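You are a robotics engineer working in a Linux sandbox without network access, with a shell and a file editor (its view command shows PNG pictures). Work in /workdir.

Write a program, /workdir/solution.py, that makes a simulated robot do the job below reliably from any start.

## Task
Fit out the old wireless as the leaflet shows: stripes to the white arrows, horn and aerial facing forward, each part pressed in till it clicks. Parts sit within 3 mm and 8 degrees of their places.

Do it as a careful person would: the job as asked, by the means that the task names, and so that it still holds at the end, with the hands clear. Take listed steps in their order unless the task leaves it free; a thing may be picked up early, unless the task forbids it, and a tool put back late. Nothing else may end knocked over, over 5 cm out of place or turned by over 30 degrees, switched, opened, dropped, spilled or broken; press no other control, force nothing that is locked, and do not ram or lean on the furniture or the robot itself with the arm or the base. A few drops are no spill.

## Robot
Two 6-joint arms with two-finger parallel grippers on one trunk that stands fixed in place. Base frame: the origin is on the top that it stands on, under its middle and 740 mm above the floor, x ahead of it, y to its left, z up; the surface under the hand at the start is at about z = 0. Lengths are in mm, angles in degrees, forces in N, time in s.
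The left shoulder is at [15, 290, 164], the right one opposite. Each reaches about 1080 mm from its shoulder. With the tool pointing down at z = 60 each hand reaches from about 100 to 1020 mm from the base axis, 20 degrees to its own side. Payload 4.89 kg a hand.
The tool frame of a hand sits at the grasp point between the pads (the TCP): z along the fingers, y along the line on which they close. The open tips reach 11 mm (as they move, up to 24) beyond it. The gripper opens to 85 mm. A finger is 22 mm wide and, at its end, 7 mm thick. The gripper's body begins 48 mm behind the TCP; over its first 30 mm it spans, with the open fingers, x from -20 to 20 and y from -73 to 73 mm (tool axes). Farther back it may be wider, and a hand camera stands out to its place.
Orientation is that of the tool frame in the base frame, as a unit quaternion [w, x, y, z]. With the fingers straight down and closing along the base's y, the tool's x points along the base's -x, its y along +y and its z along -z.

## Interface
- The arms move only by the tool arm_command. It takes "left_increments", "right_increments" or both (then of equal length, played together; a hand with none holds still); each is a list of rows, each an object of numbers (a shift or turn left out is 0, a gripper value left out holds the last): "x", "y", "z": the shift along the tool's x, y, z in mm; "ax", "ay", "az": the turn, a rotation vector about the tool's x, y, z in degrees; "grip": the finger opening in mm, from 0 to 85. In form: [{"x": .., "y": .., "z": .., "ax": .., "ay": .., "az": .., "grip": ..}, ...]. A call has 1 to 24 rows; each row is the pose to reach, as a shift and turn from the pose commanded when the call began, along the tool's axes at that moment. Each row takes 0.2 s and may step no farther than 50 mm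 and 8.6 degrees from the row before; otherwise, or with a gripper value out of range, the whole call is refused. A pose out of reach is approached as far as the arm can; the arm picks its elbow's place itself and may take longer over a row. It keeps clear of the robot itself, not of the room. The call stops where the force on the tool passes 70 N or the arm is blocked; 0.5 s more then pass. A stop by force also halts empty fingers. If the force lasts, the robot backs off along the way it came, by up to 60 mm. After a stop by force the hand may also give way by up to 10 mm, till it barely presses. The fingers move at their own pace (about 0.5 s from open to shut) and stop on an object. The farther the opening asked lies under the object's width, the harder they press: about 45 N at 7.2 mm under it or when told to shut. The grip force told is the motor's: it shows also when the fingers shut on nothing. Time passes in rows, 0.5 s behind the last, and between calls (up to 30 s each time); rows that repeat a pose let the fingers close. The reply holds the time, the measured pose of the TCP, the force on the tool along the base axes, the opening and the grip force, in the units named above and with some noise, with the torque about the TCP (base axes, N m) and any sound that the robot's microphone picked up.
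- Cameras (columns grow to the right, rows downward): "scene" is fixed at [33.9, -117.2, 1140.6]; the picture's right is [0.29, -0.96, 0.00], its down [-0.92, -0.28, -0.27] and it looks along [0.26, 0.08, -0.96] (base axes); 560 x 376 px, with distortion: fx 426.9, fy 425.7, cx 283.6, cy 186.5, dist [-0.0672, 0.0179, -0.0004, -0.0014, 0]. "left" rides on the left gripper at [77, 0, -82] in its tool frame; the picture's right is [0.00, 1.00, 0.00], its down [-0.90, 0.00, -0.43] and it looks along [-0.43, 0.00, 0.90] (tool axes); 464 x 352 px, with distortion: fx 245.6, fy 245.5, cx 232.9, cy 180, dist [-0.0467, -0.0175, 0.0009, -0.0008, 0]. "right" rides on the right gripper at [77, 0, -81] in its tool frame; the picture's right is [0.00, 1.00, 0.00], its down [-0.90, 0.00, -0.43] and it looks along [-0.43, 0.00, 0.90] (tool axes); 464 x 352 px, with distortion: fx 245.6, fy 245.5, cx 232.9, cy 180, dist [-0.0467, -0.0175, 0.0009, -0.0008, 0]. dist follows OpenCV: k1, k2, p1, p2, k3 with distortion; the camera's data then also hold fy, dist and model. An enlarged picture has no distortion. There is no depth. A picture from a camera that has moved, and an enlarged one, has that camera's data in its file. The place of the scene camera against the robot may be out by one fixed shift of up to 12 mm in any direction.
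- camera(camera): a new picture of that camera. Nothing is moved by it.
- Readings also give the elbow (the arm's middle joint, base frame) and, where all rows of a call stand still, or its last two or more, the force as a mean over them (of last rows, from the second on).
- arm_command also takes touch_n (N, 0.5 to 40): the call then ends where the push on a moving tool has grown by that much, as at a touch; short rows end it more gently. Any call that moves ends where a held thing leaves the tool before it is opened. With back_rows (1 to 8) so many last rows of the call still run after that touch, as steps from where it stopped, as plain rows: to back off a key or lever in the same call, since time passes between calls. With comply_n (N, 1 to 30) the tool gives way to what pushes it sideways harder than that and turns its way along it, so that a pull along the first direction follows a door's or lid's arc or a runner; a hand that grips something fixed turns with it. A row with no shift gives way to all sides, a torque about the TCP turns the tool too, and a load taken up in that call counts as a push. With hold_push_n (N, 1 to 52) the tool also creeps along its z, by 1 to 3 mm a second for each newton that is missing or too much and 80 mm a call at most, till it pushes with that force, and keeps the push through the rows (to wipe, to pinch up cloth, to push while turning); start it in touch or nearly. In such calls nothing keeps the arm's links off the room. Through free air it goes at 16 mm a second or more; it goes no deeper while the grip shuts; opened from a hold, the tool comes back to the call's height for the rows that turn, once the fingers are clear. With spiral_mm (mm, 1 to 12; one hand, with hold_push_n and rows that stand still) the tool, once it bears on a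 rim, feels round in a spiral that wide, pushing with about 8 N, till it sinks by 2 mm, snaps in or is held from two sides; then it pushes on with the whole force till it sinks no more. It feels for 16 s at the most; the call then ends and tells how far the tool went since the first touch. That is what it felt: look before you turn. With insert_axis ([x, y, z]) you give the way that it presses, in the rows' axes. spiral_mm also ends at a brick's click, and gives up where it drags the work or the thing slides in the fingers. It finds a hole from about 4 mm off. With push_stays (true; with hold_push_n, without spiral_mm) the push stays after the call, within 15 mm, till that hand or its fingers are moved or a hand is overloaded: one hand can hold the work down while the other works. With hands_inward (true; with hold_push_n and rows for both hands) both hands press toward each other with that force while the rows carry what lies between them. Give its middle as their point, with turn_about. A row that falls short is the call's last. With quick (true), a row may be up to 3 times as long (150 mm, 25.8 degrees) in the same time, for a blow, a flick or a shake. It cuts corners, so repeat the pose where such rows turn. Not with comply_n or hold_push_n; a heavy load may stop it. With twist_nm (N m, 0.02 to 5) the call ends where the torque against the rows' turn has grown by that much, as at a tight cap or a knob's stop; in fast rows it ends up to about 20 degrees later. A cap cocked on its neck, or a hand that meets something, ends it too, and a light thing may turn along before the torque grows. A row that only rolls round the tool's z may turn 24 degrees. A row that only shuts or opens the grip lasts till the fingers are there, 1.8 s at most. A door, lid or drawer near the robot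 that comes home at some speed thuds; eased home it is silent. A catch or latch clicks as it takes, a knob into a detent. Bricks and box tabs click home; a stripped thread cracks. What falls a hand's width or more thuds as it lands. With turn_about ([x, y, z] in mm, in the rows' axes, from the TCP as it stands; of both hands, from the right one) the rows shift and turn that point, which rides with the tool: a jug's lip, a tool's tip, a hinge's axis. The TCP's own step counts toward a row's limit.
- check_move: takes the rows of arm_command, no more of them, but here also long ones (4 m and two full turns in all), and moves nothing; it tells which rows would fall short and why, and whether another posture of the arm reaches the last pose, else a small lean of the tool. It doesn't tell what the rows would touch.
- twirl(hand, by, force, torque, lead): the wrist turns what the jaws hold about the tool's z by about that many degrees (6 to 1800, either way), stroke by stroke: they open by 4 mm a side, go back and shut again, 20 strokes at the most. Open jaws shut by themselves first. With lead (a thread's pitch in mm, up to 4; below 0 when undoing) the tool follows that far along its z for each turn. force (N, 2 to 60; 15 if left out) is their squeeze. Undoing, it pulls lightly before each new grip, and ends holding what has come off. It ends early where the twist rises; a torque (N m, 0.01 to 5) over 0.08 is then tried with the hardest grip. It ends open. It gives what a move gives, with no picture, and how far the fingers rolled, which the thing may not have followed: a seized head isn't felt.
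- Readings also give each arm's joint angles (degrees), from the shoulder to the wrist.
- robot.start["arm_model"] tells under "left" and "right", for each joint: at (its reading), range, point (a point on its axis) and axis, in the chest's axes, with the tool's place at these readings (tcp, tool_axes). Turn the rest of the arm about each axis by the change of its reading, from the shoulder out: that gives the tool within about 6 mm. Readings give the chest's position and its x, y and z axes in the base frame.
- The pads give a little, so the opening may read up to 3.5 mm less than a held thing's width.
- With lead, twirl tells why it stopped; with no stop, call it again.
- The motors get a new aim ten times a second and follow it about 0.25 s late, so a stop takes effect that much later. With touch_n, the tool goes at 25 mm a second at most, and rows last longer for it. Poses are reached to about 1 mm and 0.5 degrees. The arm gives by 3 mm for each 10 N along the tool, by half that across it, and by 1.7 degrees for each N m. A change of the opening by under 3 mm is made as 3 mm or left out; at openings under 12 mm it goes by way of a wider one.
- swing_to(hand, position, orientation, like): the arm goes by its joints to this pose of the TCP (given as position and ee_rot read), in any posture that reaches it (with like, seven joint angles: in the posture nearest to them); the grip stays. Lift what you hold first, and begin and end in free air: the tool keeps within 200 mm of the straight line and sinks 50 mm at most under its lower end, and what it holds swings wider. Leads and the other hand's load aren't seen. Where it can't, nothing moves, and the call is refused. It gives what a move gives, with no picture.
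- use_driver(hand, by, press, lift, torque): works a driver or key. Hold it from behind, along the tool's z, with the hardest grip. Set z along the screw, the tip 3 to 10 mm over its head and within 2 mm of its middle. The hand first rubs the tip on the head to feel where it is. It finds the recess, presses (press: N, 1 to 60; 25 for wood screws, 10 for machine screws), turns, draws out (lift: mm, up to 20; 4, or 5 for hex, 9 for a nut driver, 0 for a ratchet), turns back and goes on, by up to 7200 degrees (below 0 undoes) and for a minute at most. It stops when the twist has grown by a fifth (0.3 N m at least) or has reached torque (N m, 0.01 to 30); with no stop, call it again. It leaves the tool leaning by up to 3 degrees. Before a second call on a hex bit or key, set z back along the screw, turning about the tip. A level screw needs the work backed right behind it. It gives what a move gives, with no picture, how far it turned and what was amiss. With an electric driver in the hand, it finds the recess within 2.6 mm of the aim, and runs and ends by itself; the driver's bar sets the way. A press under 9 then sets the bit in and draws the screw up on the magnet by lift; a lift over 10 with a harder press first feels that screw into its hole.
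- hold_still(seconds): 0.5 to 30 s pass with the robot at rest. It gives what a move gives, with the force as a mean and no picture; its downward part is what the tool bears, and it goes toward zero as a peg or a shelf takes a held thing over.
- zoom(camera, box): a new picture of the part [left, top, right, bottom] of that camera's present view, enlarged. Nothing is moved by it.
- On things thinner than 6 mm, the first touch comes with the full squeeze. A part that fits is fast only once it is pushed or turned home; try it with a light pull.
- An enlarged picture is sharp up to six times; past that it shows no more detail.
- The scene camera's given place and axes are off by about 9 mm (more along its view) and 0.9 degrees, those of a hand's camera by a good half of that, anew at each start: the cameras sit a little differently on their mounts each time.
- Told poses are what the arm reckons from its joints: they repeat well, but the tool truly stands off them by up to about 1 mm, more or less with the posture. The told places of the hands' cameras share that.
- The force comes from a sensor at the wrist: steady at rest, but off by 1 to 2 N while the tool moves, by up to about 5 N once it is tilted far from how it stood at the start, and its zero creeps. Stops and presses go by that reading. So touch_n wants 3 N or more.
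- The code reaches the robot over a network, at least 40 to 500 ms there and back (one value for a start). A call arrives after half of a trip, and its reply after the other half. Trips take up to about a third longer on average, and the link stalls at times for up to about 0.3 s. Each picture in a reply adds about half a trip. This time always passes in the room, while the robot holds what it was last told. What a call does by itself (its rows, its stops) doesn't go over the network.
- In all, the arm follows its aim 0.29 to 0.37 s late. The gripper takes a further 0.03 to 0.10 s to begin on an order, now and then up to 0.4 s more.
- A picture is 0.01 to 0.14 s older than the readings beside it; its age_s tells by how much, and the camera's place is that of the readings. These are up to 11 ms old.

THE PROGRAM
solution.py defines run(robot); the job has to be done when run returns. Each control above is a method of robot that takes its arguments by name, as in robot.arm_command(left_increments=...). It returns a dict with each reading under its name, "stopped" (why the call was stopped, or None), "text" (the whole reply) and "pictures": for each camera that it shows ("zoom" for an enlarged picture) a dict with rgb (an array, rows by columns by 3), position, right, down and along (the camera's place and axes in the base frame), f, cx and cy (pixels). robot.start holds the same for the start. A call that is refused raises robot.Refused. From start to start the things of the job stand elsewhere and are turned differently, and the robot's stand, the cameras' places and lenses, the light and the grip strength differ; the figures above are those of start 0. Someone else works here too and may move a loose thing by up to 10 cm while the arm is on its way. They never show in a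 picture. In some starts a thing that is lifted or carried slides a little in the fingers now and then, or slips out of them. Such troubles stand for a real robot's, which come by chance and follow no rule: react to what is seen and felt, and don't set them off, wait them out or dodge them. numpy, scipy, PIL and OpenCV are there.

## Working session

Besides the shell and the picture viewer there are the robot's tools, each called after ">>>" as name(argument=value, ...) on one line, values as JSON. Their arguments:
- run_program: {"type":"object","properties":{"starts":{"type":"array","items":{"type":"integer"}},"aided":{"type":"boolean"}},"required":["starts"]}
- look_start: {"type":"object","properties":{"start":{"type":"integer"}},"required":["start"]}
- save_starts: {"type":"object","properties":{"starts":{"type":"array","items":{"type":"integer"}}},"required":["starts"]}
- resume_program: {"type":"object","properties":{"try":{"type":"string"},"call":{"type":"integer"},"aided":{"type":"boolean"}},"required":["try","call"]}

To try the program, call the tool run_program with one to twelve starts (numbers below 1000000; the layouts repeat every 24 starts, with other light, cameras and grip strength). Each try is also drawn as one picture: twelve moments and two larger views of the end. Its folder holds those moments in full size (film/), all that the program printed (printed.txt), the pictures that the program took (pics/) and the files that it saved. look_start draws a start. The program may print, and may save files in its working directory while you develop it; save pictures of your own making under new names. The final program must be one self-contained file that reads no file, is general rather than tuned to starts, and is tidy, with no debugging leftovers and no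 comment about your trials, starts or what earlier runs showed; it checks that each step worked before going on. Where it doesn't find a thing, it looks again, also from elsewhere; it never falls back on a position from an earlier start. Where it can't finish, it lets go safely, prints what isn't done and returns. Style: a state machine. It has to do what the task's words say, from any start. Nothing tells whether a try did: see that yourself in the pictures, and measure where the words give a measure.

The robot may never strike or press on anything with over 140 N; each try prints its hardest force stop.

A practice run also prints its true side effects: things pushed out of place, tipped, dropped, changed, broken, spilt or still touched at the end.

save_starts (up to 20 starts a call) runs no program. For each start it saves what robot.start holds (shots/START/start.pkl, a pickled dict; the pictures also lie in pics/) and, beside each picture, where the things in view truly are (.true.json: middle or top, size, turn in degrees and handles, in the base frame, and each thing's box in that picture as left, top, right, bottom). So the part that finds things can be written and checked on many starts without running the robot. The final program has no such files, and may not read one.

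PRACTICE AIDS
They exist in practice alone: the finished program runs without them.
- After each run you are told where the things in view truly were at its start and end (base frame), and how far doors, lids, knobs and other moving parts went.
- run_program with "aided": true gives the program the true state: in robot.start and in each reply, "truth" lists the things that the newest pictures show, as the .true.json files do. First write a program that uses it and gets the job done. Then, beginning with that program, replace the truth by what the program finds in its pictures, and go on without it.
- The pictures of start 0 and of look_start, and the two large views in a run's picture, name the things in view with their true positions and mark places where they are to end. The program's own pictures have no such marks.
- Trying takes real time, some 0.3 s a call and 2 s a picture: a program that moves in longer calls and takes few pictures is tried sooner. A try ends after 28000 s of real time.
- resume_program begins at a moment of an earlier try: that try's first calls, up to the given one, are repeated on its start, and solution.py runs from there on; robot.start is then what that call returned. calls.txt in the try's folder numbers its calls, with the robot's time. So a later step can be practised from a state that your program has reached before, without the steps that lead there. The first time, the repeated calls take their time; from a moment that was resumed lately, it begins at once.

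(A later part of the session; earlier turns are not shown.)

```bash
cd /workdir && cat src/f_set.py src/g_arm.py src/j_calib.py; cat offline.py t27.py t22.py
```

```text
# ---------------------------------------------------------------- the set's place and the cameras' mounts

def mark_template(scale, degrees, size):
    image = np.zeros((4 * size, 4 * size), np.uint8)
    centres = apply(turn(Z, degrees), np.c_[MARKS[:, :2], np.zeros(len(MARKS))])
    for (x, y, _), (_, _, a, b, t) in zip(centres, MARKS):
        box = (2 * size + 4 * scale * x, 2 * size + 4 * scale * y), (8 * scale * a, 8 * scale * b), t + degrees
        cv2.fillConvexPoly(image, np.int32(cv2.boxPoints(box)), 255)
    return cv2.GaussianBlur(cv2.resize(image, (size, size), interpolation=cv2.INTER_AREA).astype(np.float32), (0, 0), 1.2)


def level_grid(low, high, z, step):
    xs, ys = np.meshgrid(np.arange(low[0], high[0], step), np.arange(low[1], high[1], step))
    return np.stack([xs, ys, np.full_like(xs, z, dtype=float)], -1)


def search_set(view):
    """The set's rough place from its bright marks on black, and how well they match."""
    grid = level_grid((-20, -400), (760, 440), SET_TOP, 2.0)
    pixels = view.pixels(grid)
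    grey = cv2.GaussianBlur(view.rgb.max(2), (0, 0), max(0.6 * view.f / view.eye[2], 0.3))
    grey = np.where(view.shows(pixels), sample(grey, pixels), 255).astype(np.float32)
    ground = cv2.morphologyEx(grey, cv2.MORPH_OPEN, np.ones((5, 5)))
    dark = cv2.blur((ground < 0.75 * np.percentile(view.rgb.max(2), 70)).astype(np.float32), (9, 9)) > 0.8
    bright = cv2.GaussianBlur((np.clip((grey - ground) / (ground + 20), 0, 1) * dark).astype(np.float32), (0, 0), 1.2) + 0.01

    def match(scale, degrees):
        scores = cv2.matchTemplate(bright, mark_template(scale / 2, degrees, 160), cv2.TM_CCOEFF_NORMED)
        _, best, _, (u, v) = cv2.minMaxLoc(scores)
        return best, scale, degrees, grid[v + 80, u + 80]

    _, _, rough, _ = max((match(1, a) for a in range(0, 360, 3)), key=lambda m: m[0])
    score, scale, degrees, at = max((match(s, rough + a) for s in np.arange(0.93, 1.08, 0.02) for a in (-2, -1, 0, 1, 2)), key=lambda m: m[0])
    return pose(turn(Z, degrees)[:3, :3], view.eye + (at - view.eye) / scale), score


def spot_marks(view, place, blockers=(), slack=2.0):
    """The marks seen near where they should be: their numbers and their middles in the picture."""
    grey, found = view.rgb.astype(np.float32).mean(2), []
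    free = unhidden(view, apply(place, np.c_[MARKS[:, :2], np.full(len(MARKS), 1.0)]), blockers)
    for i in np.flatnonzero(free):
        x, y, a, b, t = MARKS[i]
        patch = apply(turn(Z, t), level_grid((-a - 2, -b - 2), (a + 2.01, b + 2.01), 0, 0.2))
        middle = np.array([x, y, 0])
        for _ in range(4):
            pixels = view.pixels(apply(place, patch + middle))
            values = sample(grey, pixels)
            rim = np.r_[values[0], values[-1], values[:, 0], values[:, -1]]
            low, high = np.median(rim), np.percentile(values, 97)
            if high - low < 18 or not view.shows(pixels, 1).all():
                break
            weight = np.clip((values - low) / (high - low) - 0.25, 0, 0.5)
            middle = middle + (patch * weight[..., None]).sum((0, 1)) / weight.sum()
        else:
            if np.percentile(np.abs(rim - low), 95) < 0.27 * (high - low) and np.hypot(*(middle[:2] - (x, y))) < slack:
                found.append((i, *view.pixels(apply(place, middle))))
    return np.array(found).reshape(-1, 3)


def mark_errors(view, place, spots):
    """How far, in mm, the spotted marks lie from those of a set at this place."""
    points = apply(place, np.c_[MARKS[spots[:, 0].astype(int), :2], np.zeros(len(spots))])
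    return (view.pixels(points) - spots[:, 1:]) * view.depth(points)[:, None] / view.f


def settle_set(views, place, blockers=(), sway=(20, 20, 20, 0.02, 0.02, 0.1), slack=3.0):
    """The set's place that fits the marks in these views, and the marks that agree with it."""
    start, spots = place, []
    for reach in (slack, 2.0, 1.2):
        spots = [spot_marks(view, place, blockers, reach) for view in views]
        if sum(map(len, spots)) < 3:
            break

        def errors(v):
            return np.concatenate([mark_errors(view, start @ nudge(v), s).ravel() for view, s in zip(views, spots)] + [0.15 * v / sway])

        place = start @ nudge(least_squares(errors, np.zeros(6), loss="soft_l1", f_scale=0.25, x_scale=sway).x)
    return place, [s[np.linalg.norm(mark_errors(view, place, s), axis=1) < 0.8] for view, s in zip(views, spots)]


def solve_mounts(sights, hands, place):
    """Sets the cameras' mounts from (view, spots) pairs taken in several postures, and gives the set's place."""
    def state(v):
        for k, hand in enumerate(hands):
            hand.mount = nudge(v[6 * k + 6:6 * k + 12])
        return shift(*v[:3]) @ place @ nudge(np.r_[0, 0, 0, v[3:6]])

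    def errors(v):
        where, wobbles = state(v), v[6 + 6 * len(hands):].reshape(-1, 6)
        rows = [np.r_[(where[2, 3] - SET_TOP) / 0.5, where[:2, 2] / 0.002], (v[6:6 + 6 * len(hands)].reshape(-1, 6) / (6, 6, 10, 0.015, 0.015, 0.015)).ravel(),
                (wobbles / (0.6, 0.6, 0.6, 0.0012, 0.0012, 0.0012)).ravel()]
        for (view, spots), wobble in zip(sights, wobbles):
            view.set_mount(view.hand.mount @ nudge(wobble))
            rows.append(mark_errors(view, where, spots).ravel() / 0.25)
        return np.concatenate(rows)

    count = 1 + len(hands) + len(sights)
    place = state(least_squares(errors, np.zeros(6 * count), x_scale=[1, 1, 1, 0.003, 0.003, 0.003] * count).x)
    for view, _ in sights:
        view.set_mount(view.hand.mount)
    return place


def flat_set(place):
    return shift(place[0, 3], place[1, 3], SET_TOP) @ turn(Z, heading(place[:3, 0]))


def white_balance(views, place):
    """Gains for red, green and blue that make the set's black top neutral."""
    points = apply(place, level_grid((-150, -85), (150, 30), 0, 3.0).reshape(-1, 3))
    logs = np.log(np.concatenate([sample(cv2.blur(v.rgb, (5, 5)), v.pixels(points[unhidden(v, points, ())])[None])[0] for v in views]) + 1.0)
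    return np.exp(-np.median(logs - logs.mean(1, keepdims=True), 0)).astype(np.float32)


# ---------------------------------------------------------------- the arms
# Joint vectors hold the six moving joints in degrees; functions take whole stacks of them.

UPPER_ARM, FOREARM, SHOULDER_OUT, WRIST_OUT, WRIST_AHEAD, HAND = 425.0, 392.0, 138.0, 134.0, 100.0, 242.0
CAMERA = frame((-0.43, 0, 0.903), (-0.903, 0, -0.43), (77, 0, -81.5))


def tip_reach(width):
    """How far the finger tips lie beyond the TCP at this opening."""
    return np.sqrt(57.15 ** 2 - (width / 2 - 5.35) ** 2) - 32.6


def hand_balls(width):
    """The gripper as balls (x, y, z, radius) in the tool frame; the first PAD_BALLS are the fingers' ends."""
    y, z = width / 2, tip_reach(width)
    ends = [(x, y + 3.5, z - back, 3.9) for x in (-7.7, 0, 7.7) for back in (3.3, 10, 17, 24, 31)]
    ends += [(0, y + 8, z - back, 6) for back in (12, 21, 30)]
    links = [(x, y + out, z - back, 11) for x in (-6, 6) for out, back in ((8, 44), (23, 49))]
    links += [(0, (y + 25) * (1 - s) + 62 * s, (z - 52) * (1 - s) - 80 * s, 15) for s in (0.35, 0.7, 1)]
    links += [(x, y / 2 + 9, z / 2 - 66, 10) for x in (-10, 10)] + [(0, 14, -66, 19), (0, 24, -86, 23)]
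    body = [(0, 0, -66, 19), (0, 0, -120, 43), (0, 0, -150, 43), (50, 0, -118, 14), (79, 0, -97, 27)]
    ends, links = np.array(ends), np.array(links)
    return np.concatenate([ends, ends * (1, -1, 1, 1), links, links * (1, -1, 1, 1), body])


PAD_BALLS = 36


def place_balls(poses, balls):
    """Balls given in one frame, carried to each of a stack of poses."""
    centres = np.einsum("nij,kj->nki", poses[:, :3, :3], balls[:, :3]) + poses[:, None, :3, 3]
    return np.concatenate([centres, np.broadcast_to(balls[:, 3:], centres.shape[:2] + (1,))], -1)


def ball_gap(a, b):
    """The least gap between stacks of balls (n, k, 4) and (n or 1, m, 4)."""
    p, q = a[..., :3], b[..., :3]
    square = (p * p).sum(-1)[:, :, None] + (q * q).sum(-1)[:, None] - 2 * p @ q.transpose(0, 2, 1)
    return (np.sqrt(np.maximum(square, 0)) - a[:, :, None, 3] - b[:, None, :, 3]).min((1, 2), initial=999)


class Arm:
    """Kinematics of one arm in its elbow-up, wrist-forward posture."""

    def __init__(self, name, start):
        model = start["arm_model"][name]
        self.side = -1.0 if name == "left" else 1.0
        self.base = np.asarray(start["chest position"], float) + model["point"][0]
        self.range = np.delete(np.array(model["range"], float), 2, 0) + (4, -4)
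        self.range[4] = (24, 156)

    def _plane(self, j1):
        h = self.side * np.radians(j1)
        return np.stack([np.cos(h), np.sin(h), 0 * h], -1), np.stack([-np.sin(h), np.cos(h), 0 * h], -1)

    def _chain(self, q):
        ahead, across = self._plane(q[:, 0])
        j2, j4, j5, j6, j7 = np.radians(q[:, 1:].T)[..., None]
        elbow = self.base + UPPER_ARM * (np.sin(j2) * ahead + np.cos(j2) * Z)
        wrist = elbow + FOREARM * (np.sin(j2 + j4) * ahead + np.cos(j2 + j4) * Z)
        axis = np.cos(j2 + j4 - j5) * ahead - np.sin(j2 + j4 - j5) * Z
        out = self.side * across
        z = np.cos(j6) * out + np.sin(j6) * np.cross(across, axis)
        x = -np.cos(j7) * axis - self.side * np.sin(j7) * np.cross(z, axis)
        return out, elbow, wrist, axis, x, z

    def tools(self, q):
        out, _, wrist, axis, x, z = self._chain(np.atleast_2d(q))
        t = np.tile(np.eye(4), (len(x), 1, 1))
        t[:, :3] = np.stack([x, np.cross(z, x), z, wrist + WRIST_OUT * out + WRIST_AHEAD * axis + HAND * z], -1)
        return t

    def joints(self, tools):
        """Joint vectors for a stack of tool poses, and which of them can be reached."""
        tools = np.reshape(tools, (-1, 4, 4))
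        x, z = tools[:, :3, 0], tools[:, :3, 2]
        centre = tools[:, :3, 3] - HAND * z - self.base
        radius = np.hypot(centre[:, 0], centre[:, 1])
        j1 = wrap(np.degrees(self.side * np.arctan2(centre[:, 1], centre[:, 0]) - np.arcsin(WRIST_OUT / np.maximum(radius, WRIST_OUT))))
        ahead, across = self._plane(j1)
        axis = unit(np.cross(z, across))
        wrist = centre - WRIST_AHEAD * axis
        a, b = (wrist * ahead).sum(1), wrist[:, 2]
        j4 = np.arccos(np.clip((a * a + b * b - UPPER_ARM ** 2 - FOREARM ** 2) / (2 * UPPER_ARM * FOREARM), -1, 1))
        j2 = np.arctan2(a, b) - np.arctan2(FOREARM * np.sin(j4), UPPER_ARM + FOREARM * np.cos(j4))
        j5 = j2 + j4 - np.arctan2(-axis[:, 2], (axis * ahead).sum(1))
        j6 = np.arccos(np.clip(self.side * (z * across).sum(1), -1, 1))
        j7 = np.arctan2(-self.side * (x * np.cross(z, axis)).sum(1), -(x * axis).sum(1))
        q = np.column_stack([j1, *np.degrees([j2, j4, j5, j6, j7])])
        q[:, 3] = wrap(q[:, 3] - 100) + 100
        return q, self.allows(q) & (radius > WRIST_OUT + 35)

    def allows(self, q):
        return ((q >= self.range[:, 0]) & (q <= self.range[:, 1])).all(-1) & (q[..., 2] > 18)

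    def link_balls(self, q):
        """The links as three stacks of balls: shoulder and upper arm, forearm, wrist."""
        out, elbow, wrist, axis, _, z = self._chain(np.atleast_2d(q))
        centre = wrist + WRIST_OUT * out + WRIST_AHEAD * axis
        upper = [(self.base + o * out, 63) for o in (30, 75, 118, 158)] + [(elbow + o * out, 62) for o in (25, 85, 145)]
        upper += [(self.base + (elbow - self.base) * s + SHOULDER_OUT * out, 54) for s in np.linspace(0.14, 0.86, 7)]
        fore = [(elbow + (wrist - elbow) * s + 7 * out, 46) for s in np.linspace(0.15, 0.88, 7)]
        hand = [(wrist + o * out, 48) for o in (-5, 65, WRIST_OUT)] + [(centre - o * axis, 48) for o in (120, 50, 0)]
        hand += [(centre + o * z, 46) for o in (-22, 45)]
        return [np.stack([np.c_[p, np.full(len(p), r)] for p, r in group], 1) for group in (upper, fore, hand)]

    def column(self):
        return np.array([(*self.base[:2], z, r) for z, r in ((20, 80), (70, 70), (120, 66), (170, 68))], float)


def novelty(views, target):
    """Rates camera poses by how far they differ from these views in bearing on the target and in attitude."""
    def worth(cameras):
        value = np.ones(len(cameras))
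        for view in views:
            sight = angle(cameras[:, :3, 3] - target, view.eye - target)
            value = np.minimum(value, np.minimum(sight, 50) / 75 + np.minimum(gap(cameras, view.place)[1], 90) / 270)
        return 2.5 * value - 0.03 * np.maximum(angle(cameras[:, :3, 3] - target, Z) - 35, 0)
    return worth


def overhead(views, target, up=Z):
    """Rates camera poses that look steeply down on the target, and from elsewhere than these views."""
    def worth(cameras):
        value = -angle(cameras[:, :3, 3] - target, up) / 30
        for view in views:
            value -= 2 * np.maximum(1 - angle(cameras[:, :3, 3] - target, view.eye - target) / 28, 0)
        return value
    return worth


def locate_set(rig, blockers=()):
    """Searches for the set from above and gives its place."""
    views = []
    for target in ((310, 20, SET_TOP), (310, 120, SET_TOP), (310, -80, SET_TOP), (310, 20, SET_TOP), (400, 20, SET_TOP)):
        views.append(rig.seek_view([h for h in rig.hands if not h.load], target, 290, 380, overhead(views, target), core=120))
        rough, score = search_set(views[-1])
        place, spots = settle_set(views[-1:], rough, blockers, slack=4.0)
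        if score > 0.22 and len(spots[0]) >= 12:
            return flat_set(place)
    raise Setback("the set is not to be seen")


def calibrate(rig, place):
    """Measures how both cameras sit on their mounts from the marks on the set; gives the set's exact place."""
    sights, middle = [], place[:3, 3]
    for hand in rig.hands:
        views, good = [], 0
        while good < 6 and len(views) < 10:
            def worth(cameras, side=(-1) ** len(views)):
                sideways = side * (unit(middle - cameras[:, :3, 3]) * cameras[:, :3, 0]).sum(1)
                return novelty(views, middle)(cameras) + 1.5 * np.minimum(sideways, 0.35)

            views.append(rig.seek_view([hand], middle, 140, 290, worth, core=75))
            seen, spots = settle_set(views[-1:], place, slack=4.0)
            if len(spots[0]) < 25:
                seen, spots = settle_set(views[-1:], search_set(views[-1])[0], slack=4.0)
            if len(spots[0]) >= 20 and gap(seen, place)[1] < 8:
                sights.append((views[-1], spots[0]))
                good += 1
                if good <= 2:
                    place = flat_set(solve_mounts(sights, rig.hands, place))
        if good < 3:
            raise Setback("the set's marks cannot be made out")
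        hand.gains = white_balance([view for view, _ in sights if view.hand is hand], place)
    return flat_set(solve_mounts(sights, rig.hands, place))
# kinematic stand-in for the robot: blank pictures, exact moves
from dev import *
class Fake:
    class Refused(Exception): pass
    def __init__(s,st):
        s.start=pickle.load(open(f'shots/{st}/start.pkl','rb')); s.r=dict(s.start); s.r['pictures']={}; s.h={n:Hand(n,s.start) for n in('left','right')}; s.t=0;s.n=0
        for h in s.h.values(): h.read(s.start)
    def reply(s):
        for n,h in s.h.items():
            x,y,z,w=Rotation.from_matrix(h.tool[:3,:3]).as_quat(); s.r[n+'_ee_rot']=[w,x,y,z]; s.r[n+'_position']=list(h.tool[:3,3]); s.r[n+'_joint angles']=list(np.insert(h.arm.joints(h.tool)[0][0],2,0)); s.r[n+'_width']=h.width
        s.r['time_s']=s.t; s.n+=1; return dict(s.r)
    def arm_command(s,**kw):
        for n,h in s.h.items():
            rows=kw.get(n+'_increments')
            if not rows: continue
            assert len(rows)<=24; P=[np.eye(4)]+[nudge(np.array([r.get(k,0) for k in('x','y','z','ax','ay','az')])*[1,1,1,*[np.pi/180]*3]) for r in rows]
            for a,b in zip(P,P[1:]): g=gap(a,b); assert g[0]<50 and g[1]<8.6,g
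            h.tool=h.tool@P[-1]; h.width=rows[-1].get('grip',h.width); s.t+=.2*len(rows)+.8
        return s.reply()
    def hold_still(s,seconds): s.t+=seconds; return s.reply()
    def camera(s,camera):
        T=s.h[camera].tool@CAMERA; return dict(pictures={camera:dict(s.start['pictures'][camera],position=T[:3,3],along=T[:3,2],down=T[:3,1])})
    def zoom(s,camera,box): assert min(box)>=0 and box[2]<=464 and box[3]<=352,box; return dict(pictures={'zoom':s.camera(camera)['pictures'][camera]})
if __name__=='__main__':
  for st in(1,6):
    robot=Fake(st); world=World([]); rig=Rig(robot,world)
    world.things+=[Thing('unseen',Shape([block('other',(120,520),(-560,560),(0,212))],8.0),np.eye(4)),Thing('leaflet',leaflet_shape(620),np.eye(4))]
    c=np.array([310,20,72.]); t=time.time()
    v=rig.seek_view(rig.hands,c,290,380,overhead([],c),core=120); print(v.hand.name,v.eye,robot.t,time.time()-t)
    for h in rig.hands:
        vs=[]
        for k in range(6):
            t=time.time(); vs.append(rig.seek_view([h],c,150,290,novelty(vs,c),core=110)); v=vs[-1]; print(h.name,v.eye,h.q.round(),apply(inv(v.place),c).round(),round(robot.t),round(time.time()-t,1))
    for hand in rig.hands:
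        s=-hand.arm.side; cells=[np.array([x,s*y,25.]) for x,y in((240,240),(440,220),(440,430),(240,430))]
        V=[[] for c in cells]
        for k in range(2):
            for c,vs in list(zip(cells,V))[::1-2*k]:
                t=time.time(); vs.append(rig.seek_view(rig.hands,c,150,380,overhead(vs,c),core=100)); v=vs[-1]; print(v.hand.name,c,v.eye,round(robot.t),round(time.time()-t,1))
# offline smoke test of the state machine with perception replaced by labels
from offline import *
import t22
def smoke(st):
    robot=Fake(st); F=Fitter(robot); D,W,H,P=t22.scene(st,-1); out=[]
    for a,b in zip(F.boards+F.parts,W.things[2:]): a.place=b.place
    F.set.place=D['set']; F.leaflet.shape,F.leaflet.place=W.things[1].shape,W.things[1].place; F.unseen.place=None
    g=F.examine.__func__.__globals__
    g['match']=lambda part,place,*a,**k:(place,.8); g['find_stripe']=lambda sh,place,*a,**k:(place,.9,np.ones(180)); g['settle_set']=lambda v,p,*a,**k:(p,[np.zeros((9,3))])
    def grip(hand,w):
        site=hand.site if hand.load else F.grasp.site if F.grasp else None
        shut=site is not None and w<site.width-5 and state.__name__ in('pick','hand_over') and gap(hand.tool,F.grasp.tool(F.part.place if F.part.place is not None else F.carrier.tool@F.carrier.hold))[0]<3
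        robot.r[hand.name+'_finger_force']=50 if shut else 0
        return F.rig.command(hand,[{'grip':float(site.width if shut else np.clip(w,0,85))}])
    F.rig.grip=grip
    def bear(*a,**k): F.rig.clicks+=1
    F.bear_down=bear; state=F.choose; t=time.time()
    while state:
        if state.__name__=='examine': out.append(f"\n{F.part.name}@{robot.t:.0f}/{time.time()-t:.0f}")
        elif state.__name__ in('hand_over','push','lay_down'): out.append(state.__name__)
        try: state=state()
        except Setback as e: out.append(f'!{state.__name__}:{e}'); state=F.after(e,state)
    return f'== {st} sim {robot.t:.0f} calls {robot.n} cpu {time.time()-t:.0f} '+' '.join(o if '!' in ' '.join(out[i:i+4]) else '' for i,o in enumerate(out))
if __name__=='__main__':
    from multiprocessing import Pool
    for r in Pool(2).imap(smoke,list(map(int,sys.argv[1:]))): print(r,flush=True)
from dev import *
from t13 import key
from t18 import NM,LAB
def scene(st,side=1):
    D=data(st); W=World([]); B=list_boards(); P=list_parts(); s=pickle.load(open(f'shots/{st}/start.pkl','rb'))
    H=[Hand(n,s) for n in('left','right')]; H[0].other,H[1].other=H[::-1]
    for h in H: h.read(s)
    W.things=[Thing('set',set_shape(),D['set']),Thing('leaflet',leaflet_shape(245),shift(y=[t for t in D['truth'] if t['name']=='leaflet'][0]['centre'][1]))]+B+P
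    for b in B:
        t=[t for t in D['truth'] if t['name']==b.name][0]; b.place=shift(*t['centre'][:2])@turn(Z,t['yaw'])
    for (t,vs),(T,q) in zip(D['close'],LAB[st]):
        c=[p for p in P if p.name==NM[key(t)] and p.place is None]
        if not c: continue
        p=c[0]; p.place=T; p.truth=t
        if p.kind=='valve' and angle(T[:3,2],Z)>45: p.place=frame(T[:3,2],side*np.cross(T[:3,2],Z),T[:3,3])
    return D,W,H,P
def test(a):
    st,side=a; D,W,H,P=scene(st,side); S=D['set']; o=[]; used=[]
    for p in P:
        if p.place is None: o.append('??'); continue
        seats=[S@s for s in p.seats if not any(gap(S@s,u)[0]<5 for u in used)]
        t=time.time(); b=plan_pick(W,H,p,p.place,seats); t=time.time()-t
        if b:
            T1=b.tool(p.place); pl=p.place; p.place=None; g,m=plan_carry(W,p,Grasp(b.hand,b.site,b.hold),seats)
            if g is None: o.append('LOST'); p.place=seats[0]
            else:
                T2=g.seat@inv(g.hold)
                if p.kind in('valve','horn') or p.name=='red coil' or b.cost>3.3: o.append(f"{p.name[0]}{p.kind[0]} {b.hand.name[0]}{p.sites.index(b.site)}{'' if m is None else '>'+str(p.sites.index(g.site))} c{b.cost:.1f} {angle(-T1[:3,2],Z):.0f}/{angle(-T2[:3,2],Z):.0f} {t:.0f}s")
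                p.place=g.seat
        else:
            n=len(pick_grasps(W,H,p,p.place)); o.append(f"{p.name[0]}{p.kind[0]} NONE({n})"); p.place=seats[0]
        used.append(p.place)
    return f"{st} {side:+d} "+' | '.join(o)
if __name__=='__main__':
    from multiprocessing import Pool
    t=time.time()
    for r in Pool(2).imap(test,[(int(s),d) for s in sys.argv[1:] for d in(1-2*(int(s)%2),)]): print(r,flush=True)
    print(time.time()-t)
```

```bash
cd /workdir && ls runs/ runs/012_start0 runs/012_start0/film | head -80; du -sh runs; df -h . | tail -1
```

```text
runs/:
002_start0
003_start0
004_start0
004_start2
005_start2
006_start1
007_start0
007_start1
008_start10
008_start11
008_start2
008_start3
008_start4
008_start5
008_start6
008_start7
008_start8
008_start9
009_start0
010_start0
011_start0
012_start0
012_start1
012_start2

runs/012_start0:
calls.pkl
calls.txt
events.pkl
film
film.png
pics
printed.txt
solution.py
states.pkl

runs/012_start0/film:
00_0s.png
01_43s.png
02_97s.png
03_168s.png
04_260s.png
05_367s.png
06_565s.png
07_793s.png
08_979s.png
09_1145s.png
10_1420s.png
11_1637s.png
1.3G	runs
/dev/vda        252G  2.7G   79G   4% /
```

View /workdir/runs/012_start0/film.png

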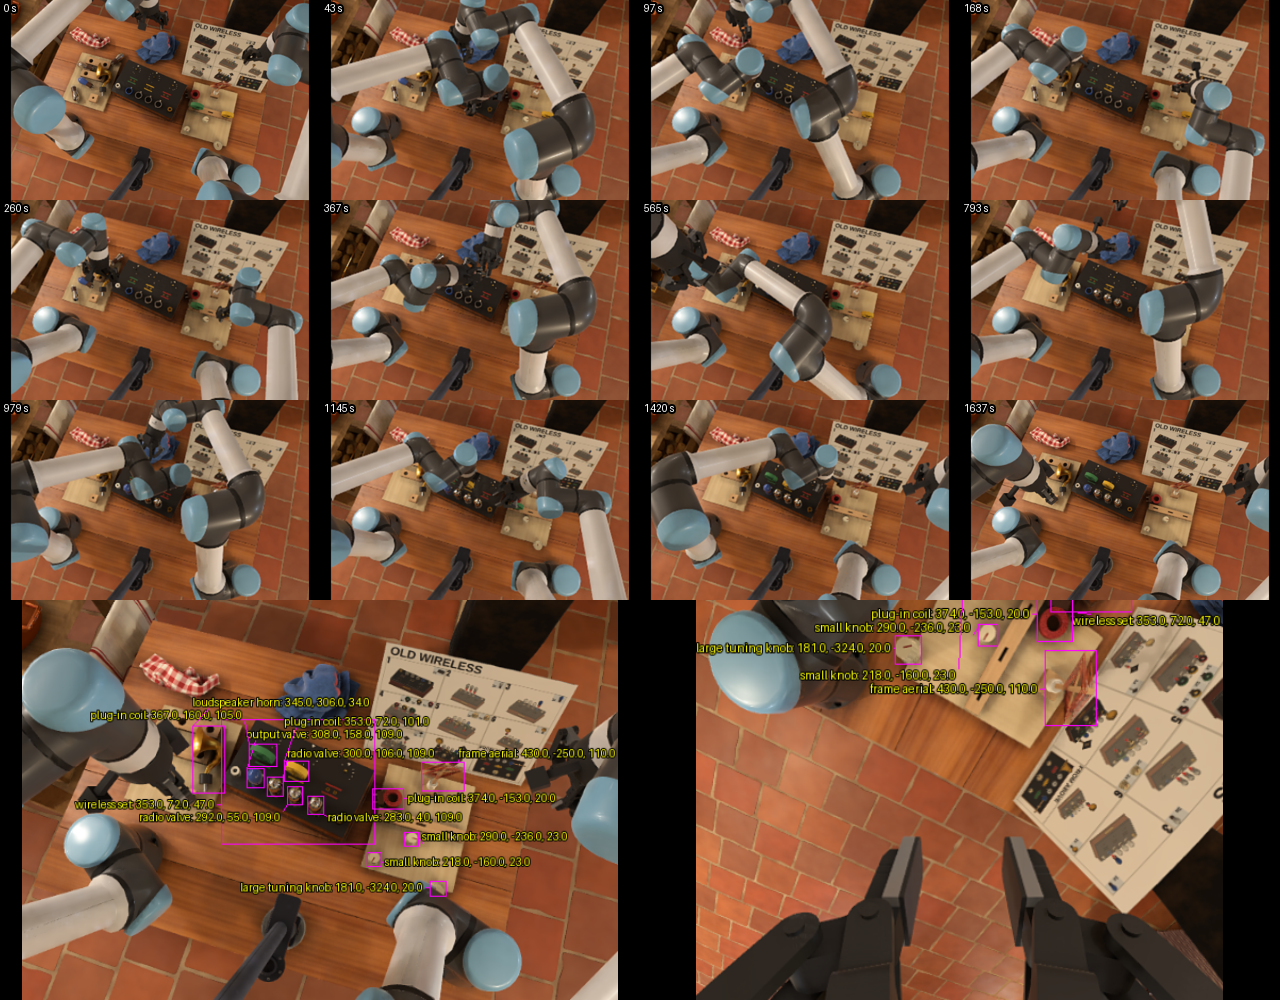

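```bash
cd /workdir && cut -c1-170 runs/012_start0/printed.txt | sed -n 1,200p | awk 'NR>14' | head -150
```

```text
   [103] find large knob None
   [103] find small knob [ 289. -236.   23.]
   [103] find small knob [ 289. -236.   23.]
   [103] find radio valve [232. 432.  28.]
   [103] find radio valve [476. 287.  20.]
   [103] find radio valve [389. 435.  26.]
   [127] study large knob q0.51 at [ 180. -323.   20.] err[-0.6  0.8 -0.2] tilt 28/28 yaw 120/120
   [127] find large knob [ 180. -323.   20.]
[127 301s] EXAMINE radio valve
   [132] study radio valve q0.67 at [232. 433.  26.] err[ 0.2  0.  -0.5] tilt 85/86 yaw -26/101
   [133] stripe 0.88 views 3 elev 9
[133 312s] PICK right site 2 depth 19 cost 3.4 lean 2 open 39 w 85.0
   [139] last look d[-0.1 -0.2  1. ] r[ 0.1 -0.2 -0. ] err[-0.4 -0.8 -0.5] tilt 85/86 yaw 97/101
   [144] track 1v q0.48 s0.00 d[ 0.5  0.2 -0.7] r[ 0.1 -0.4 -1. ] err[-0.2 -0.2 -0.8] tilt 85/86 yaw 96/101
[144 346s] HAND_OVER left site 0 depth 5 cost 0.3 lean 0 open 46 w 25.6
   [151] track 2v q0.49 s0.00 d[ 0.9 -0.4  0.6] r[ 0.4 -0.1  0.1] err[-1.9  0.6  1.7] tilt 42/43 yaw 4/5
[156 372s] CARRY left site 0 depth 5 cost 0.3 lean 0 open 46 w 34.4
   [159] set True [-0.2 -0.6  0.2] -0.05
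   [160] track 1v q0.44 s0.00 d[-0.1 -0.9 -1.1] r[-0.2 -0.  -0.1] err[ 0.8 -0.2  0.8] tilt 0/1 yaw 81/82
   [164] track 2v q0.55 s1.09 d[-0.   0.1 -0.5] r[ 0.2 -0.1  1.6] err[ 0.5 -0.3  0.5] tilt 0/1 yaw 82/82
[164 391s] PRESS 
     [166] stop:  touch [[0.6, -0.8, -2.2]]
   [166] height 6.7 off [ 0.1 -0.2] w 34.4
     [167] stop:  it sank and bears again, or is held from two sides [[0.6, -3.0, -7.3]]
     [167] the left tool went since the first touch: [0.7, 3.6, -4.7]
     [167] heard: snap
[170 412s] EXAMINE radio valve
   [175] study radio valve q0.59 at [476. 289.  19.] err[-2.5  1.3 -3.1] tilt 106/102 yaw -7/59
   [181] stripe 0.53 views 5 elev -41
[181 439s] PICK left site 2 depth 16 cost 3.4 lean 8 open 39 w 39.2
   [185] last look d[1.5 3.2 1.8] r[-2.1  2.2  0. ] err[-0.6 -0.9 -0.5] tilt 103/102 yaw 53/59
   [190] track 1v q0.38 s0.00 d[-20.1 -18.7  -3.4] r[ 33.5 -35.4  -0.3] err[-6.7  2.5 -9.4] tilt 151/133 yaw 24/42
[190 466s] LAY_DOWN 
!! radio valve: there is no way to set it in
[190 466s] RECOVER 
   [193] track 1v q0.42 s0.00 d[0.2 0.4 0.4] r[-0.1 -0.1 -0.3] err[-5.9  2.3 -9.8] tilt 151/133 yaw 24/42
   [201] track 2v q0.35 s0.00 d[ 6.7  6.2 -7.1] r[-9.6 10.4 -0. ] err[ 0.3 -0.9  2. ] tilt 157/157 yaw 151/164
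   [204] stripe 0.56 views 3 elev 10
[204 490s] HAND_OVER right site 0 depth 5 cost 0.5 lean 0 open 46 w 25.6
   [209] track 2v q0.42 s0.00 d[0.  0.8 0.8] r[-3.3  1.5  0. ] err[-0.1 -0.4 -0.4] tilt 47/47 yaw -24/-22
[214 514s] CARRY right site 0 depth 5 cost 0.5 lean 0 open 46 w 34.4
   [217] set True [ 0.3  0.3 -0.3] -0.02
   [218] track 1v q0.48 s0.00 d[-0.3 -0.4  0.4] r[0.1 0.4 0.1] err[-0.1 -0.6  0.5] tilt 0/0 yaw 81/82
   [221] track 2v q0.53 s1.04 d[ 0.3  0.3 -0.5] r[0.1 0.2 0.9] err[-0.4 -0.3 -0. ] tilt 1/0 yaw 82/82
[221 525s] PRESS 
     [223] stop:  touch [[-0.1, 0.3, 0.4]]
   [223] height 6.2 off [-0.5 -0.1] w 34.4
   [223] height 6.2 off [-0.5 -0.1] w 34.4
     [224] heard: snap
[227 540s] EXAMINE radio valve
   [233] study radio valve q0.66 at [389. 437.  27.] err[ 0.6  0.1 -0.4] tilt 85/86 yaw -170/-26
   [235] stripe 0.78 views 3 elev 11
[235 565s] PICK left site 0 depth 16 cost 3.2 lean 47 open 48 w 35.2
   [243] last look d[ 0.4 -0.5 -0.5] r[-0.1 -0.9 -0. ] err[ 0.2 -0.4  0. ] tilt 86/86 yaw -22/-26
   [248] track 1v q0.62 s0.00 d[-0.4 -0.4 -0.1] r[-0.3  0.2  1.7] err[ 0.2 -0.1 -0.8] tilt 86/86 yaw -20/-27
[248 594s] CARRY left site 0 depth 16 cost 1.5 lean 37 open 40 w 34.4
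   [251] set True [0.1 0.1 0.5] 0.06
   [252] track 1v q0.52 s0.00 d[ 0.8 -0.   0.5] r[-0.2 -1.  -1.6] err[-0.7 -0.5 -0.1] tilt 1/0 yaw 79/77
   [255] track 2v q0.57 s1.09 d[ 0.3  0.  -0.2] r[ 0.4  1.  -2. ] err[-0.6 -0.2 -0.1] tilt 1/0 yaw 77/77
[255 610s] PRESS 
     [257] stop:  touch [[0.5, -0.5, -3.0]]
   [257] height 6.1 off [ 0.4 -0.1] w 34.4
   [257] height 6.1 off [ 0.4 -0.1] w 34.4
     [258] heard: snap
[261 624s] EXAMINE output valve
   [266] study output valve q0.79 at [303. 401.  26.] err[ 0.7  0.4 -1. ] tilt 85/86 yaw -172/-39
   [275] stripe 0.88 views 5 elev 10
[275 660s] PICK right site 2 depth 19 cost 3.9 lean 5 open 39 w 39.2
   [279] last look d[-0.  -0.2  0. ] r[-0.  -0.6  0. ] err[ 0.5  0.5 -1. ] tilt 85/86 yaw -38/-39
   [284] track 1v q0.30 s0.00 d[ -9.4   1.6 -21.6] r[ -9.  -51.    0.2] err[ -4.  -15.3   0.6] tilt 137/102 yaw 62/28
   [292] track 2v q0.70 s0.00 d[10.8 -2.2 12.3] r[ 6.6 34.8  0.8] err[-1.2 -0.2 -1.2] tilt 116/116 yaw 5/3
   [301] stripe 0.19 views 5 elev -11
[301 728s] HAND_OVER left site 0 depth 5 cost 0.6 lean 0 open 46 w 25.6
   [307] track 2v q0.69 s0.00 d[-1.3 -0.1 -0.6] r[ 0.3  0.3 -0.7] err[-0.8 -0.1 -0.1] tilt 69/69 yaw -124/57
[312 754s] CARRY left site 0 depth 5 cost 0.6 lean 0 open 46 w 33.9
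   [315] set True [ 0.  -0.2  0.2] -0.02
   [316] track 1v q0.65 s0.00 d[-0.5  0.1 -0.3] r[-0.2  0.2  0.2] err[-0.2  0.1  0.6] tilt 0/0 yaw 81/-98
   [319] track 2v q0.80 s-0.09 d[ 0.  -0.1  0.2] r[0.3 0.3 1. ] err[0.  0.2 0.8] tilt 0/0 yaw 82/-98
   [323] track 3v q0.76 s-0.09 d[ 0. -0. -0.] r[ 0.  -0.1 -0.9] err[0.1 0.2 0.8] tilt 0/0 yaw 81/-98
!! output valve: it cannot be made out in the hand
[323 775s] RECOVER 
   [325] track 1v q0.64 s0.00 d[ 0.1  0.1 -0.1] r[-0.2 -0.1 -0.1] err[-0.   0.2  0.6] tilt 0/0 yaw 81/-98
   [330] track 2v q0.76 s0.32 d[ 0.  -0.1 -0.3] r[-0.1  0.3 -0.6] err[-0.5 -0.2  0.6] tilt 30/30 yaw 48/-131
   [337] stripe 0.08 views 5 elev -25
[337 804s] CARRY left site 0 depth 6 cost 1.0 lean 1 open 40 w 33.9
   [340] set True [-0.2 -0.  -0.9] -0.11
   [341] track 1v q0.59 s0.00 d[-0.4 -0.2 -0.1] r[-0.  -0.1  0.1] err[-0.4 -0.1  0.3] tilt 0/0 yaw 80/101
   [344] track 2v q0.74 s1.26 d[-0.1 -0.1  0. ] r[ 0.2  0.4 20.5] err[-0.3  0.   0.1] tilt 1/0 yaw 101/101
[344 820s] CARRY left site 0 depth 6 cost 1.0 lean 0 open 40 w 33.9
   [346] set True [0.1 0.2 0.3] 0.04
   [347] track 1v q0.60 s0.00 d[ 0.8 -0.2 -1. ] r[0.8 0.4 0.9] err[-0.  -0.4 -0.8] tilt 1/0 yaw 82/81
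   [349] track 2v q0.75 s0.95 d[-0.5  0.6  0.7] r[-0.2 -0.4 -0.9] err[-0.6 -0.8 -0.1] tilt 1/0 yaw 81/81
[349 824s] PRESS 
     [351] stop:  touch [[-0.8, -0.1, -0.2]]
   [351] height 8.7 off [0.5 0.1] w 33.9
     [352] stop:  it sank and bears again, or is held from two sides [[-0.4, -1.2, 2.0]]
     [352] the left tool went since the first touch: [0.1, 0.1, -7.6]
     [352] heard: snap
[354 838s] EXAMINE red coil
   [359] study red coil q0.69 at [ 394. -143.   20.] err[-0.8 -1.2 -0.4] tilt 91/91 yaw 22/22
[359 850s] PUSH 
   [363] last look d[0.3 0.1 0.2] r[-0.7  0.1 -0.4] err[-0.4 -1.3 -0.2] tilt 91/91 yaw 22/22
!! red coil: it had to be pushed clear first
[367 876s] RECOVER 
[368 877s] EXAMINE yellow coil
   [373] study yellow coil q0.62 at [ 329. -325.   57.] err[-0.5  0.   1.9] tilt 2/0 yaw 90/-90
[373 887s] PICK left site 0 depth 11 cost 0.5 lean 2 open 28 w 0.0
   [378] last look d[-0.2 -0.5 -0.1] r[ 0.1 -0.1  0.1] err[-0.1 -0.2  1.8] tilt 2/0 yaw 90/-90
   [383] track 1v q0.58  d[-6.9  0.1  6.4] r[ 1.1 39.1  0.9] err[-0.4 -6.5  8.5] tilt 40/0 yaw 91/-90
[383 909s] LAY_DOWN 
!! yellow coil: there is no way to set it in
[383 909s] RECOVER 
   [385] track 1v q0.58  d[ 0.4 -0.1 -0.4] r[-0.2 -0.8  0.1] err[-0.2 -6.4  7.9] tilt 39/0 yaw 91/-90
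   [391] track 2v q0.51  d[17.4  0.1 -1.6] r[ -0.2 -36.4  -2.1] err[ 5.   2.8 -2.8] tilt 9/11 yaw 28/-150
[391 921s] CARRY left site 0 depth 17 cost 0.5 lean 2 open 20 w 14.7
   [393] set True [ 0.  -0.3  0.1] 0.06
   [394] track 1v q0.59  d[-6.7 -0.2  3.5] r[-0.5  2.7 -0. ] err[-0.7 -1.1  2.6] tilt 3/3 yaw 81/-98
   [398] track 2v q0.65  d[-0.1 -0.5 -0.9] r[ 0.  -1.9  2.1] err[-0.1 -1.3  1.7] tilt 1/3 yaw 83/-98
[398 930s] CARRY left site 0 depth 14 cost 0.5 lean 3 open 20 w 14.7
   [400] set True [ 0.2  0.1 -0.1] -0.04
   [401] track 1v q0.54  d[-6.6  0.3  1.4] r[ 0.9 31.  -0.4] err[-1.8 -7.7  3. ] tilt 31/4 yaw 81/-100
   [404] track 2v q0.51  d[ 1.5 -0.5  0.4] r[-1. -6.  0.] err[-0.9 -6.3  2.7] tilt 25/4 yaw 81/-100
[404 934s] CARRY left site 0 depth 16 cost 1.7 lean 28 open 20 w 14.7
   [407] set True [-0.2 -0.   0.2] -0.02
   [408] track 1v q0.60  d[-0.4  0.   0.7] r[0.  0.  0.1] err[-0.8 -6.5  0.4] tilt 0/29 yaw 81/-100
   [411] track 2v q0.28  d[ 0.6  0.2 -0.8] r[ 0.3 -3.7  0.2] err[-0.8 -5.8 -0.4] tilt 3/29 yaw 81/-100
   [414] track 3v q0.42  d[-0.4  0.  -0.1] r[ 0.1  2.3 -0.2] err[-1.  -6.4 -0.5] tilt 1/29 yaw 81/-100
[414 953s] PRESS 
     [416] stop:  touch [[1.3, -0.4, 1.3]]
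   [416] height 11.4 off [0.1 0.5] w 14.7
     [417] the left tool went since the first touch: [-2.2, -7.0, -3.4]
   [417] height 8.2 off [-6.1  1.4] w 14.7
!! yellow coil: it did not click home
[417 975s] RECOVER 
   [421] track 1v q0.58  d[ 0.3 -0.1  0.9] r[-0.5  0.3 -0.5] err[-1.4 -6.8  0.9] tilt 1/28 yaw 77/-103
   [429] track 2v q0.51  d[-1.5 -0.3 -1.5] r[-0.4  6.2 -0.4] err[-7.2 -4.1 -0.8] tilt 17/31 yaw 24/-146
[429 996s] CARRY left site 0 depth 17 cost 1.8 lean 33 open 20 w 14.7
   [431] set True [0.1 0.1 0. ] 0.02
   [432] track 1v q0.60  d[-0.5  0.1  1.4] r[-0.1  0.   0.8] err[-0.4 -7.6 -0.8] tilt 0/34 yaw 82/-99
   [435] track 2v q0.44  d[ 0.3  0.8 -0.5] r[ 1.3 -1.4  0.1] err[-1.2 -7.2 -1.2] tilt 2/34 yaw 82/-99
[435 1005s] PRESS 
     [437] stop:  touch [[1.1, -0.3, 1.3]]
   [437] height 10.0 off [-0.  -0.3] w 14.7
     [438] the left tool went since the first touch: [0.1, -0.3, -0.4]
   [438] height 9.7 off [-0.1 -1. ] w 14.7
!! yellow coil: it did not click home
[438 1027s] RECOVER 
   [442] track 1v q0.59  d[ 0.5 -0.2  1.1] r[-0.3 -1.1 -1.1] err[-0.9 -7.7  0.3] tilt 1/33 yaw 80/-99
   [450] track 2v q0.63  d[  5.4  -2.  -11. ] r[ -3.  -27.1   1.3] err[ 0.3 -2.6  1.3] tilt 28/27 yaw 34/-147
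[450 1049s] CARRY left site 0 depth 24 cost 0.5 lean 5 open 20 w 14.7
```

```bash
cd /workdir && for s in 1 2; do echo == $s; grep -A3 -E "PICK|HAND_OVER" runs/012_start$s/printed.txt | grep -E "PICK|HAND_OVER|track" | cut -c1-150 | head -24; done; ls -la --time-style=full-iso runs/012_start0 | head -12
```

```text
== 1
[85 221s] PICK right site 0 depth 16 cost 3.2 lean 7 open 48 w 85.0
   [96] track 1v q0.47 s0.00 d[ 0.2 -0.  -0.1] r[-0.4 -0.1 -0.5] err[-1.1 -0.1 -0.6] tilt 84/84 yaw 31/26
[96 246s] HAND_OVER left site 0 depth 5 cost 1.0 lean 0 open 46 w 34.3
   [103] track 2v q0.59 s0.00 d[ 0.2 -0.5 -0.2] r[0.1 0.  1.1] err[-1.4 -0.  -0.3] tilt 41/41 yaw -9/-12
[136 335s] PICK right site 2 depth 19 cost 4.5 lean 5 open 39 w 43.5
[162 401s] PICK right site 0 depth 5 cost 0.6 lean 8 open 48 w 11.6
   [170] track 1v q0.48 s0.00 d[ 0.2  0.3 -0.3] r[ 0.6  0.6 -0.3] err[-0.1  0.   0.2] tilt 1/1 yaw -66/-65
[223 529s] PICK right site 2 depth 20 cost 3.4 lean 1 open 39 w 40.0
   [234] track 1v q0.34 s0.00 d[ 0.3 -0.2  0.4] r[ 0.4 -0.7 -0.2] err[ 0.   1.9 -2.5] tilt 88/86 yaw -5/-50
[234 556s] HAND_OVER left site 0 depth 5 cost 0.4 lean 0 open 46 w 25.7
   [241] track 2v q0.46 s0.00 d[ 1.8 -0.2 -0.7] r[0.3 2.3 0.1] err[0.1 0.4 0.2] tilt 58/58 yaw -139/-146
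[271 663s] PICK right site 2 depth 16 cost 3.2 lean 3 open 39 w 35.2
   [282] track 1v q0.47 s0.00 d[ 0.9 -0.1 -0.8] r[ 0.4 -0.4 -0.8] err[-0.1  0.6 -1.3] tilt 86/86 yaw 163/158
[282 688s] HAND_OVER left site 0 depth 11 cost 0.6 lean 7 open 46 w 25.7
   [287] track 2v q0.60 s0.00 d[ 0.6 -0.6  0.9] r[0.4 0.5 0.4] err[-1.   0.5  0.4] tilt 32/32 yaw 11/10
[318 773s] PICK left site 1 depth 19 cost 5.0 lean 1 open 61 w 39.3
   [327] track 1v q0.73  d[ 0.4  0.2 -1. ] r[ 0.4 -0.3 -0.2] err[-0.4 -1.4 -1.6] tilt 90/91 yaw -26/-26
[327 793s] HAND_OVER right site 0 depth 11 cost 1.0 lean 23 open 26 w 47.6
   [333] track 2v q0.65  d[-0.  -0.2  0.1] r[-0.9 -0.1  0.5] err[-1.9 -1.5  0.2] tilt 62/63 yaw -59/-59
[378 908s] PICK left site 0 depth 11 cost 0.6 lean 7 open 28 w 57.1
   [389] track 1v q0.51  d[0.2 1.  0.5] r[ 1.1  0.4 -1. ] err[-1.6  0.   2.3] tilt 2/0 yaw 86/-93
[403 967s] PICK left site 0 depth 11 cost 0.5 lean 1 open 28 w 20.7
   [411] track 1v q0.47  d[-0.2  1.4 -0.4] r[ 1.6  0.3 -0.5] err[-0.9  0.2  1.7] tilt 2/0 yaw 87/-92
[426 1016s] PICK left site 0 depth 16 cost 1.4 lean 1 open 49 w 19.6
== 2
[131 306s] PICK left site 0 depth 16 cost 2.9 lean 47 open 48 w 85.0
   [139] track 1v q0.61 s0.00 d[-0.4  0.3 -0.5] r[-0.3 -0.4  0.8] err[-0.4  0.4 -1.3] tilt 86/86 yaw -23/-30
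[159 373s] PICK right site 0 depth 16 cost 3.7 lean 6 open 48 w 85.0
   [169] track 1v q0.45 s0.00 d[0.1 0.6 0.1] r[ 0.6 -0.5 -0.8] err[ 0.9  0.7 -2.4] tilt 100/100 yaw -40/-44
[169 398s] HAND_OVER left site 0 depth 11 cost 1.4 lean 7 open 46 w 34.3
   [175] track 2v q0.51 s0.00 d[ 1.  -0.9 -0.4] r[-0.   0.8  0.1] err[ 0.6  0.4 -0.4] tilt 75/75 yaw -89/-86
[208 484s] PICK right site 2 depth 16 cost 4.4 lean 11 open 39 w 43.5
   [219] track 1v q0.40 s0.00 d[0.1 0.1 0.3] r[-0.7 -0.7 -0. ] err[ 0.5 -0.5 -1.5] tilt 86/86 yaw -160/-163
[219 510s] HAND_OVER left site 0 depth 11 cost 0.5 lean 0 open 46 w 25.5
   [226] track 2v q0.49 s0.00 d[ 1.1 -0.1 -0. ] r[ 0.5  0.9 -0.4] err[ 0.1  0.4 -0.6] tilt 84/84 yaw -85/-84
[262 634s] PICK left site 2 depth 20 cost 4.5 lean 15 open 39 w 40.1
   [270] track 1v q0.53 s0.00 d[-0.7 -0.5 -1. ] r[ 2.1 -1.  -0.8] err[ 0.6 -0.1 -1.1] tilt 87/85 yaw 179/-1
   [277] track 2v q0.30 s0.15 d[0.3 1.6 0.8] r[-1.9  0.3  0.8] err[ 0.5  0.4 -0.4] tilt 107/107 yaw 137/-45
[280 674s] HAND_OVER right site 0 depth 11 cost 0.5 lean 0 open 46 w 25.8
   [288] track 2v q0.56 s0.50 d[-0.1 -0.2  0.1] r[-0.3 -0.1  0. ] err[1.3 0.2 0.5] tilt 53/53 yaw -95/-95
[314 747s] PICK left site 0 depth 11 cost 1.2 lean 15 open 28 w 35.4
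   [324] track 1v q0.68  d[-0.4  0.6  1.5] r[ 0.8  0.9 -0.4] err[-1.1  0.5  2.4] tilt 3/1 yaw 90/-89
[338 805s] PICK left site 0 depth 11 cost 0.5 lean 1 open 28 w 20.1
   [349] track 1v q0.48  d[ 0.1 -1.1 -0.2] r[-1.5 -0.6 -0.8] err[-0.7  0.6  1.9] tilt 1/0 yaw -91/-90
total 77700
drwxr-xr-x  4 agent agent     4096 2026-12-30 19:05:38.431734800 +0000 .
drwxr-xr-x 26 agent agent     4096 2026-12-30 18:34:31.151656042 +0000 ..
-rw-r--r--  1 agent agent 75616739 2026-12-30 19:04:58.750789346 +0000 calls.pkl
-rw-r--r--  1 agent agent    16040 1970-01-01 00:00:00.000000000 +0000 calls.txt
-rw-r--r--  1 agent agent  1925837 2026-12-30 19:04:40.543732359 +0000 events.pkl
drwxr-xr-x  2 agent agent     4096 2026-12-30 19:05:38.027734783 +0000 film
-rw-r--r--  1 agent agent  1761094 1970-01-01 00:00:00.000000000 +0000 film.png
drwxr-xr-x  2 agent agent    20480 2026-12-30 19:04:48.066768554 +0000 pics
-rw-r--r--  1 agent agent    21790 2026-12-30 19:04:58.750789346 +0000 printed.txt
-rw-r--r--  1 agent agent   115044 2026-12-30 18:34:31.008653034 +0000 solution.py
-rw-r--r--  1 agent agent    49832 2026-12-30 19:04:33.373349054 +0000 states.pkl
```

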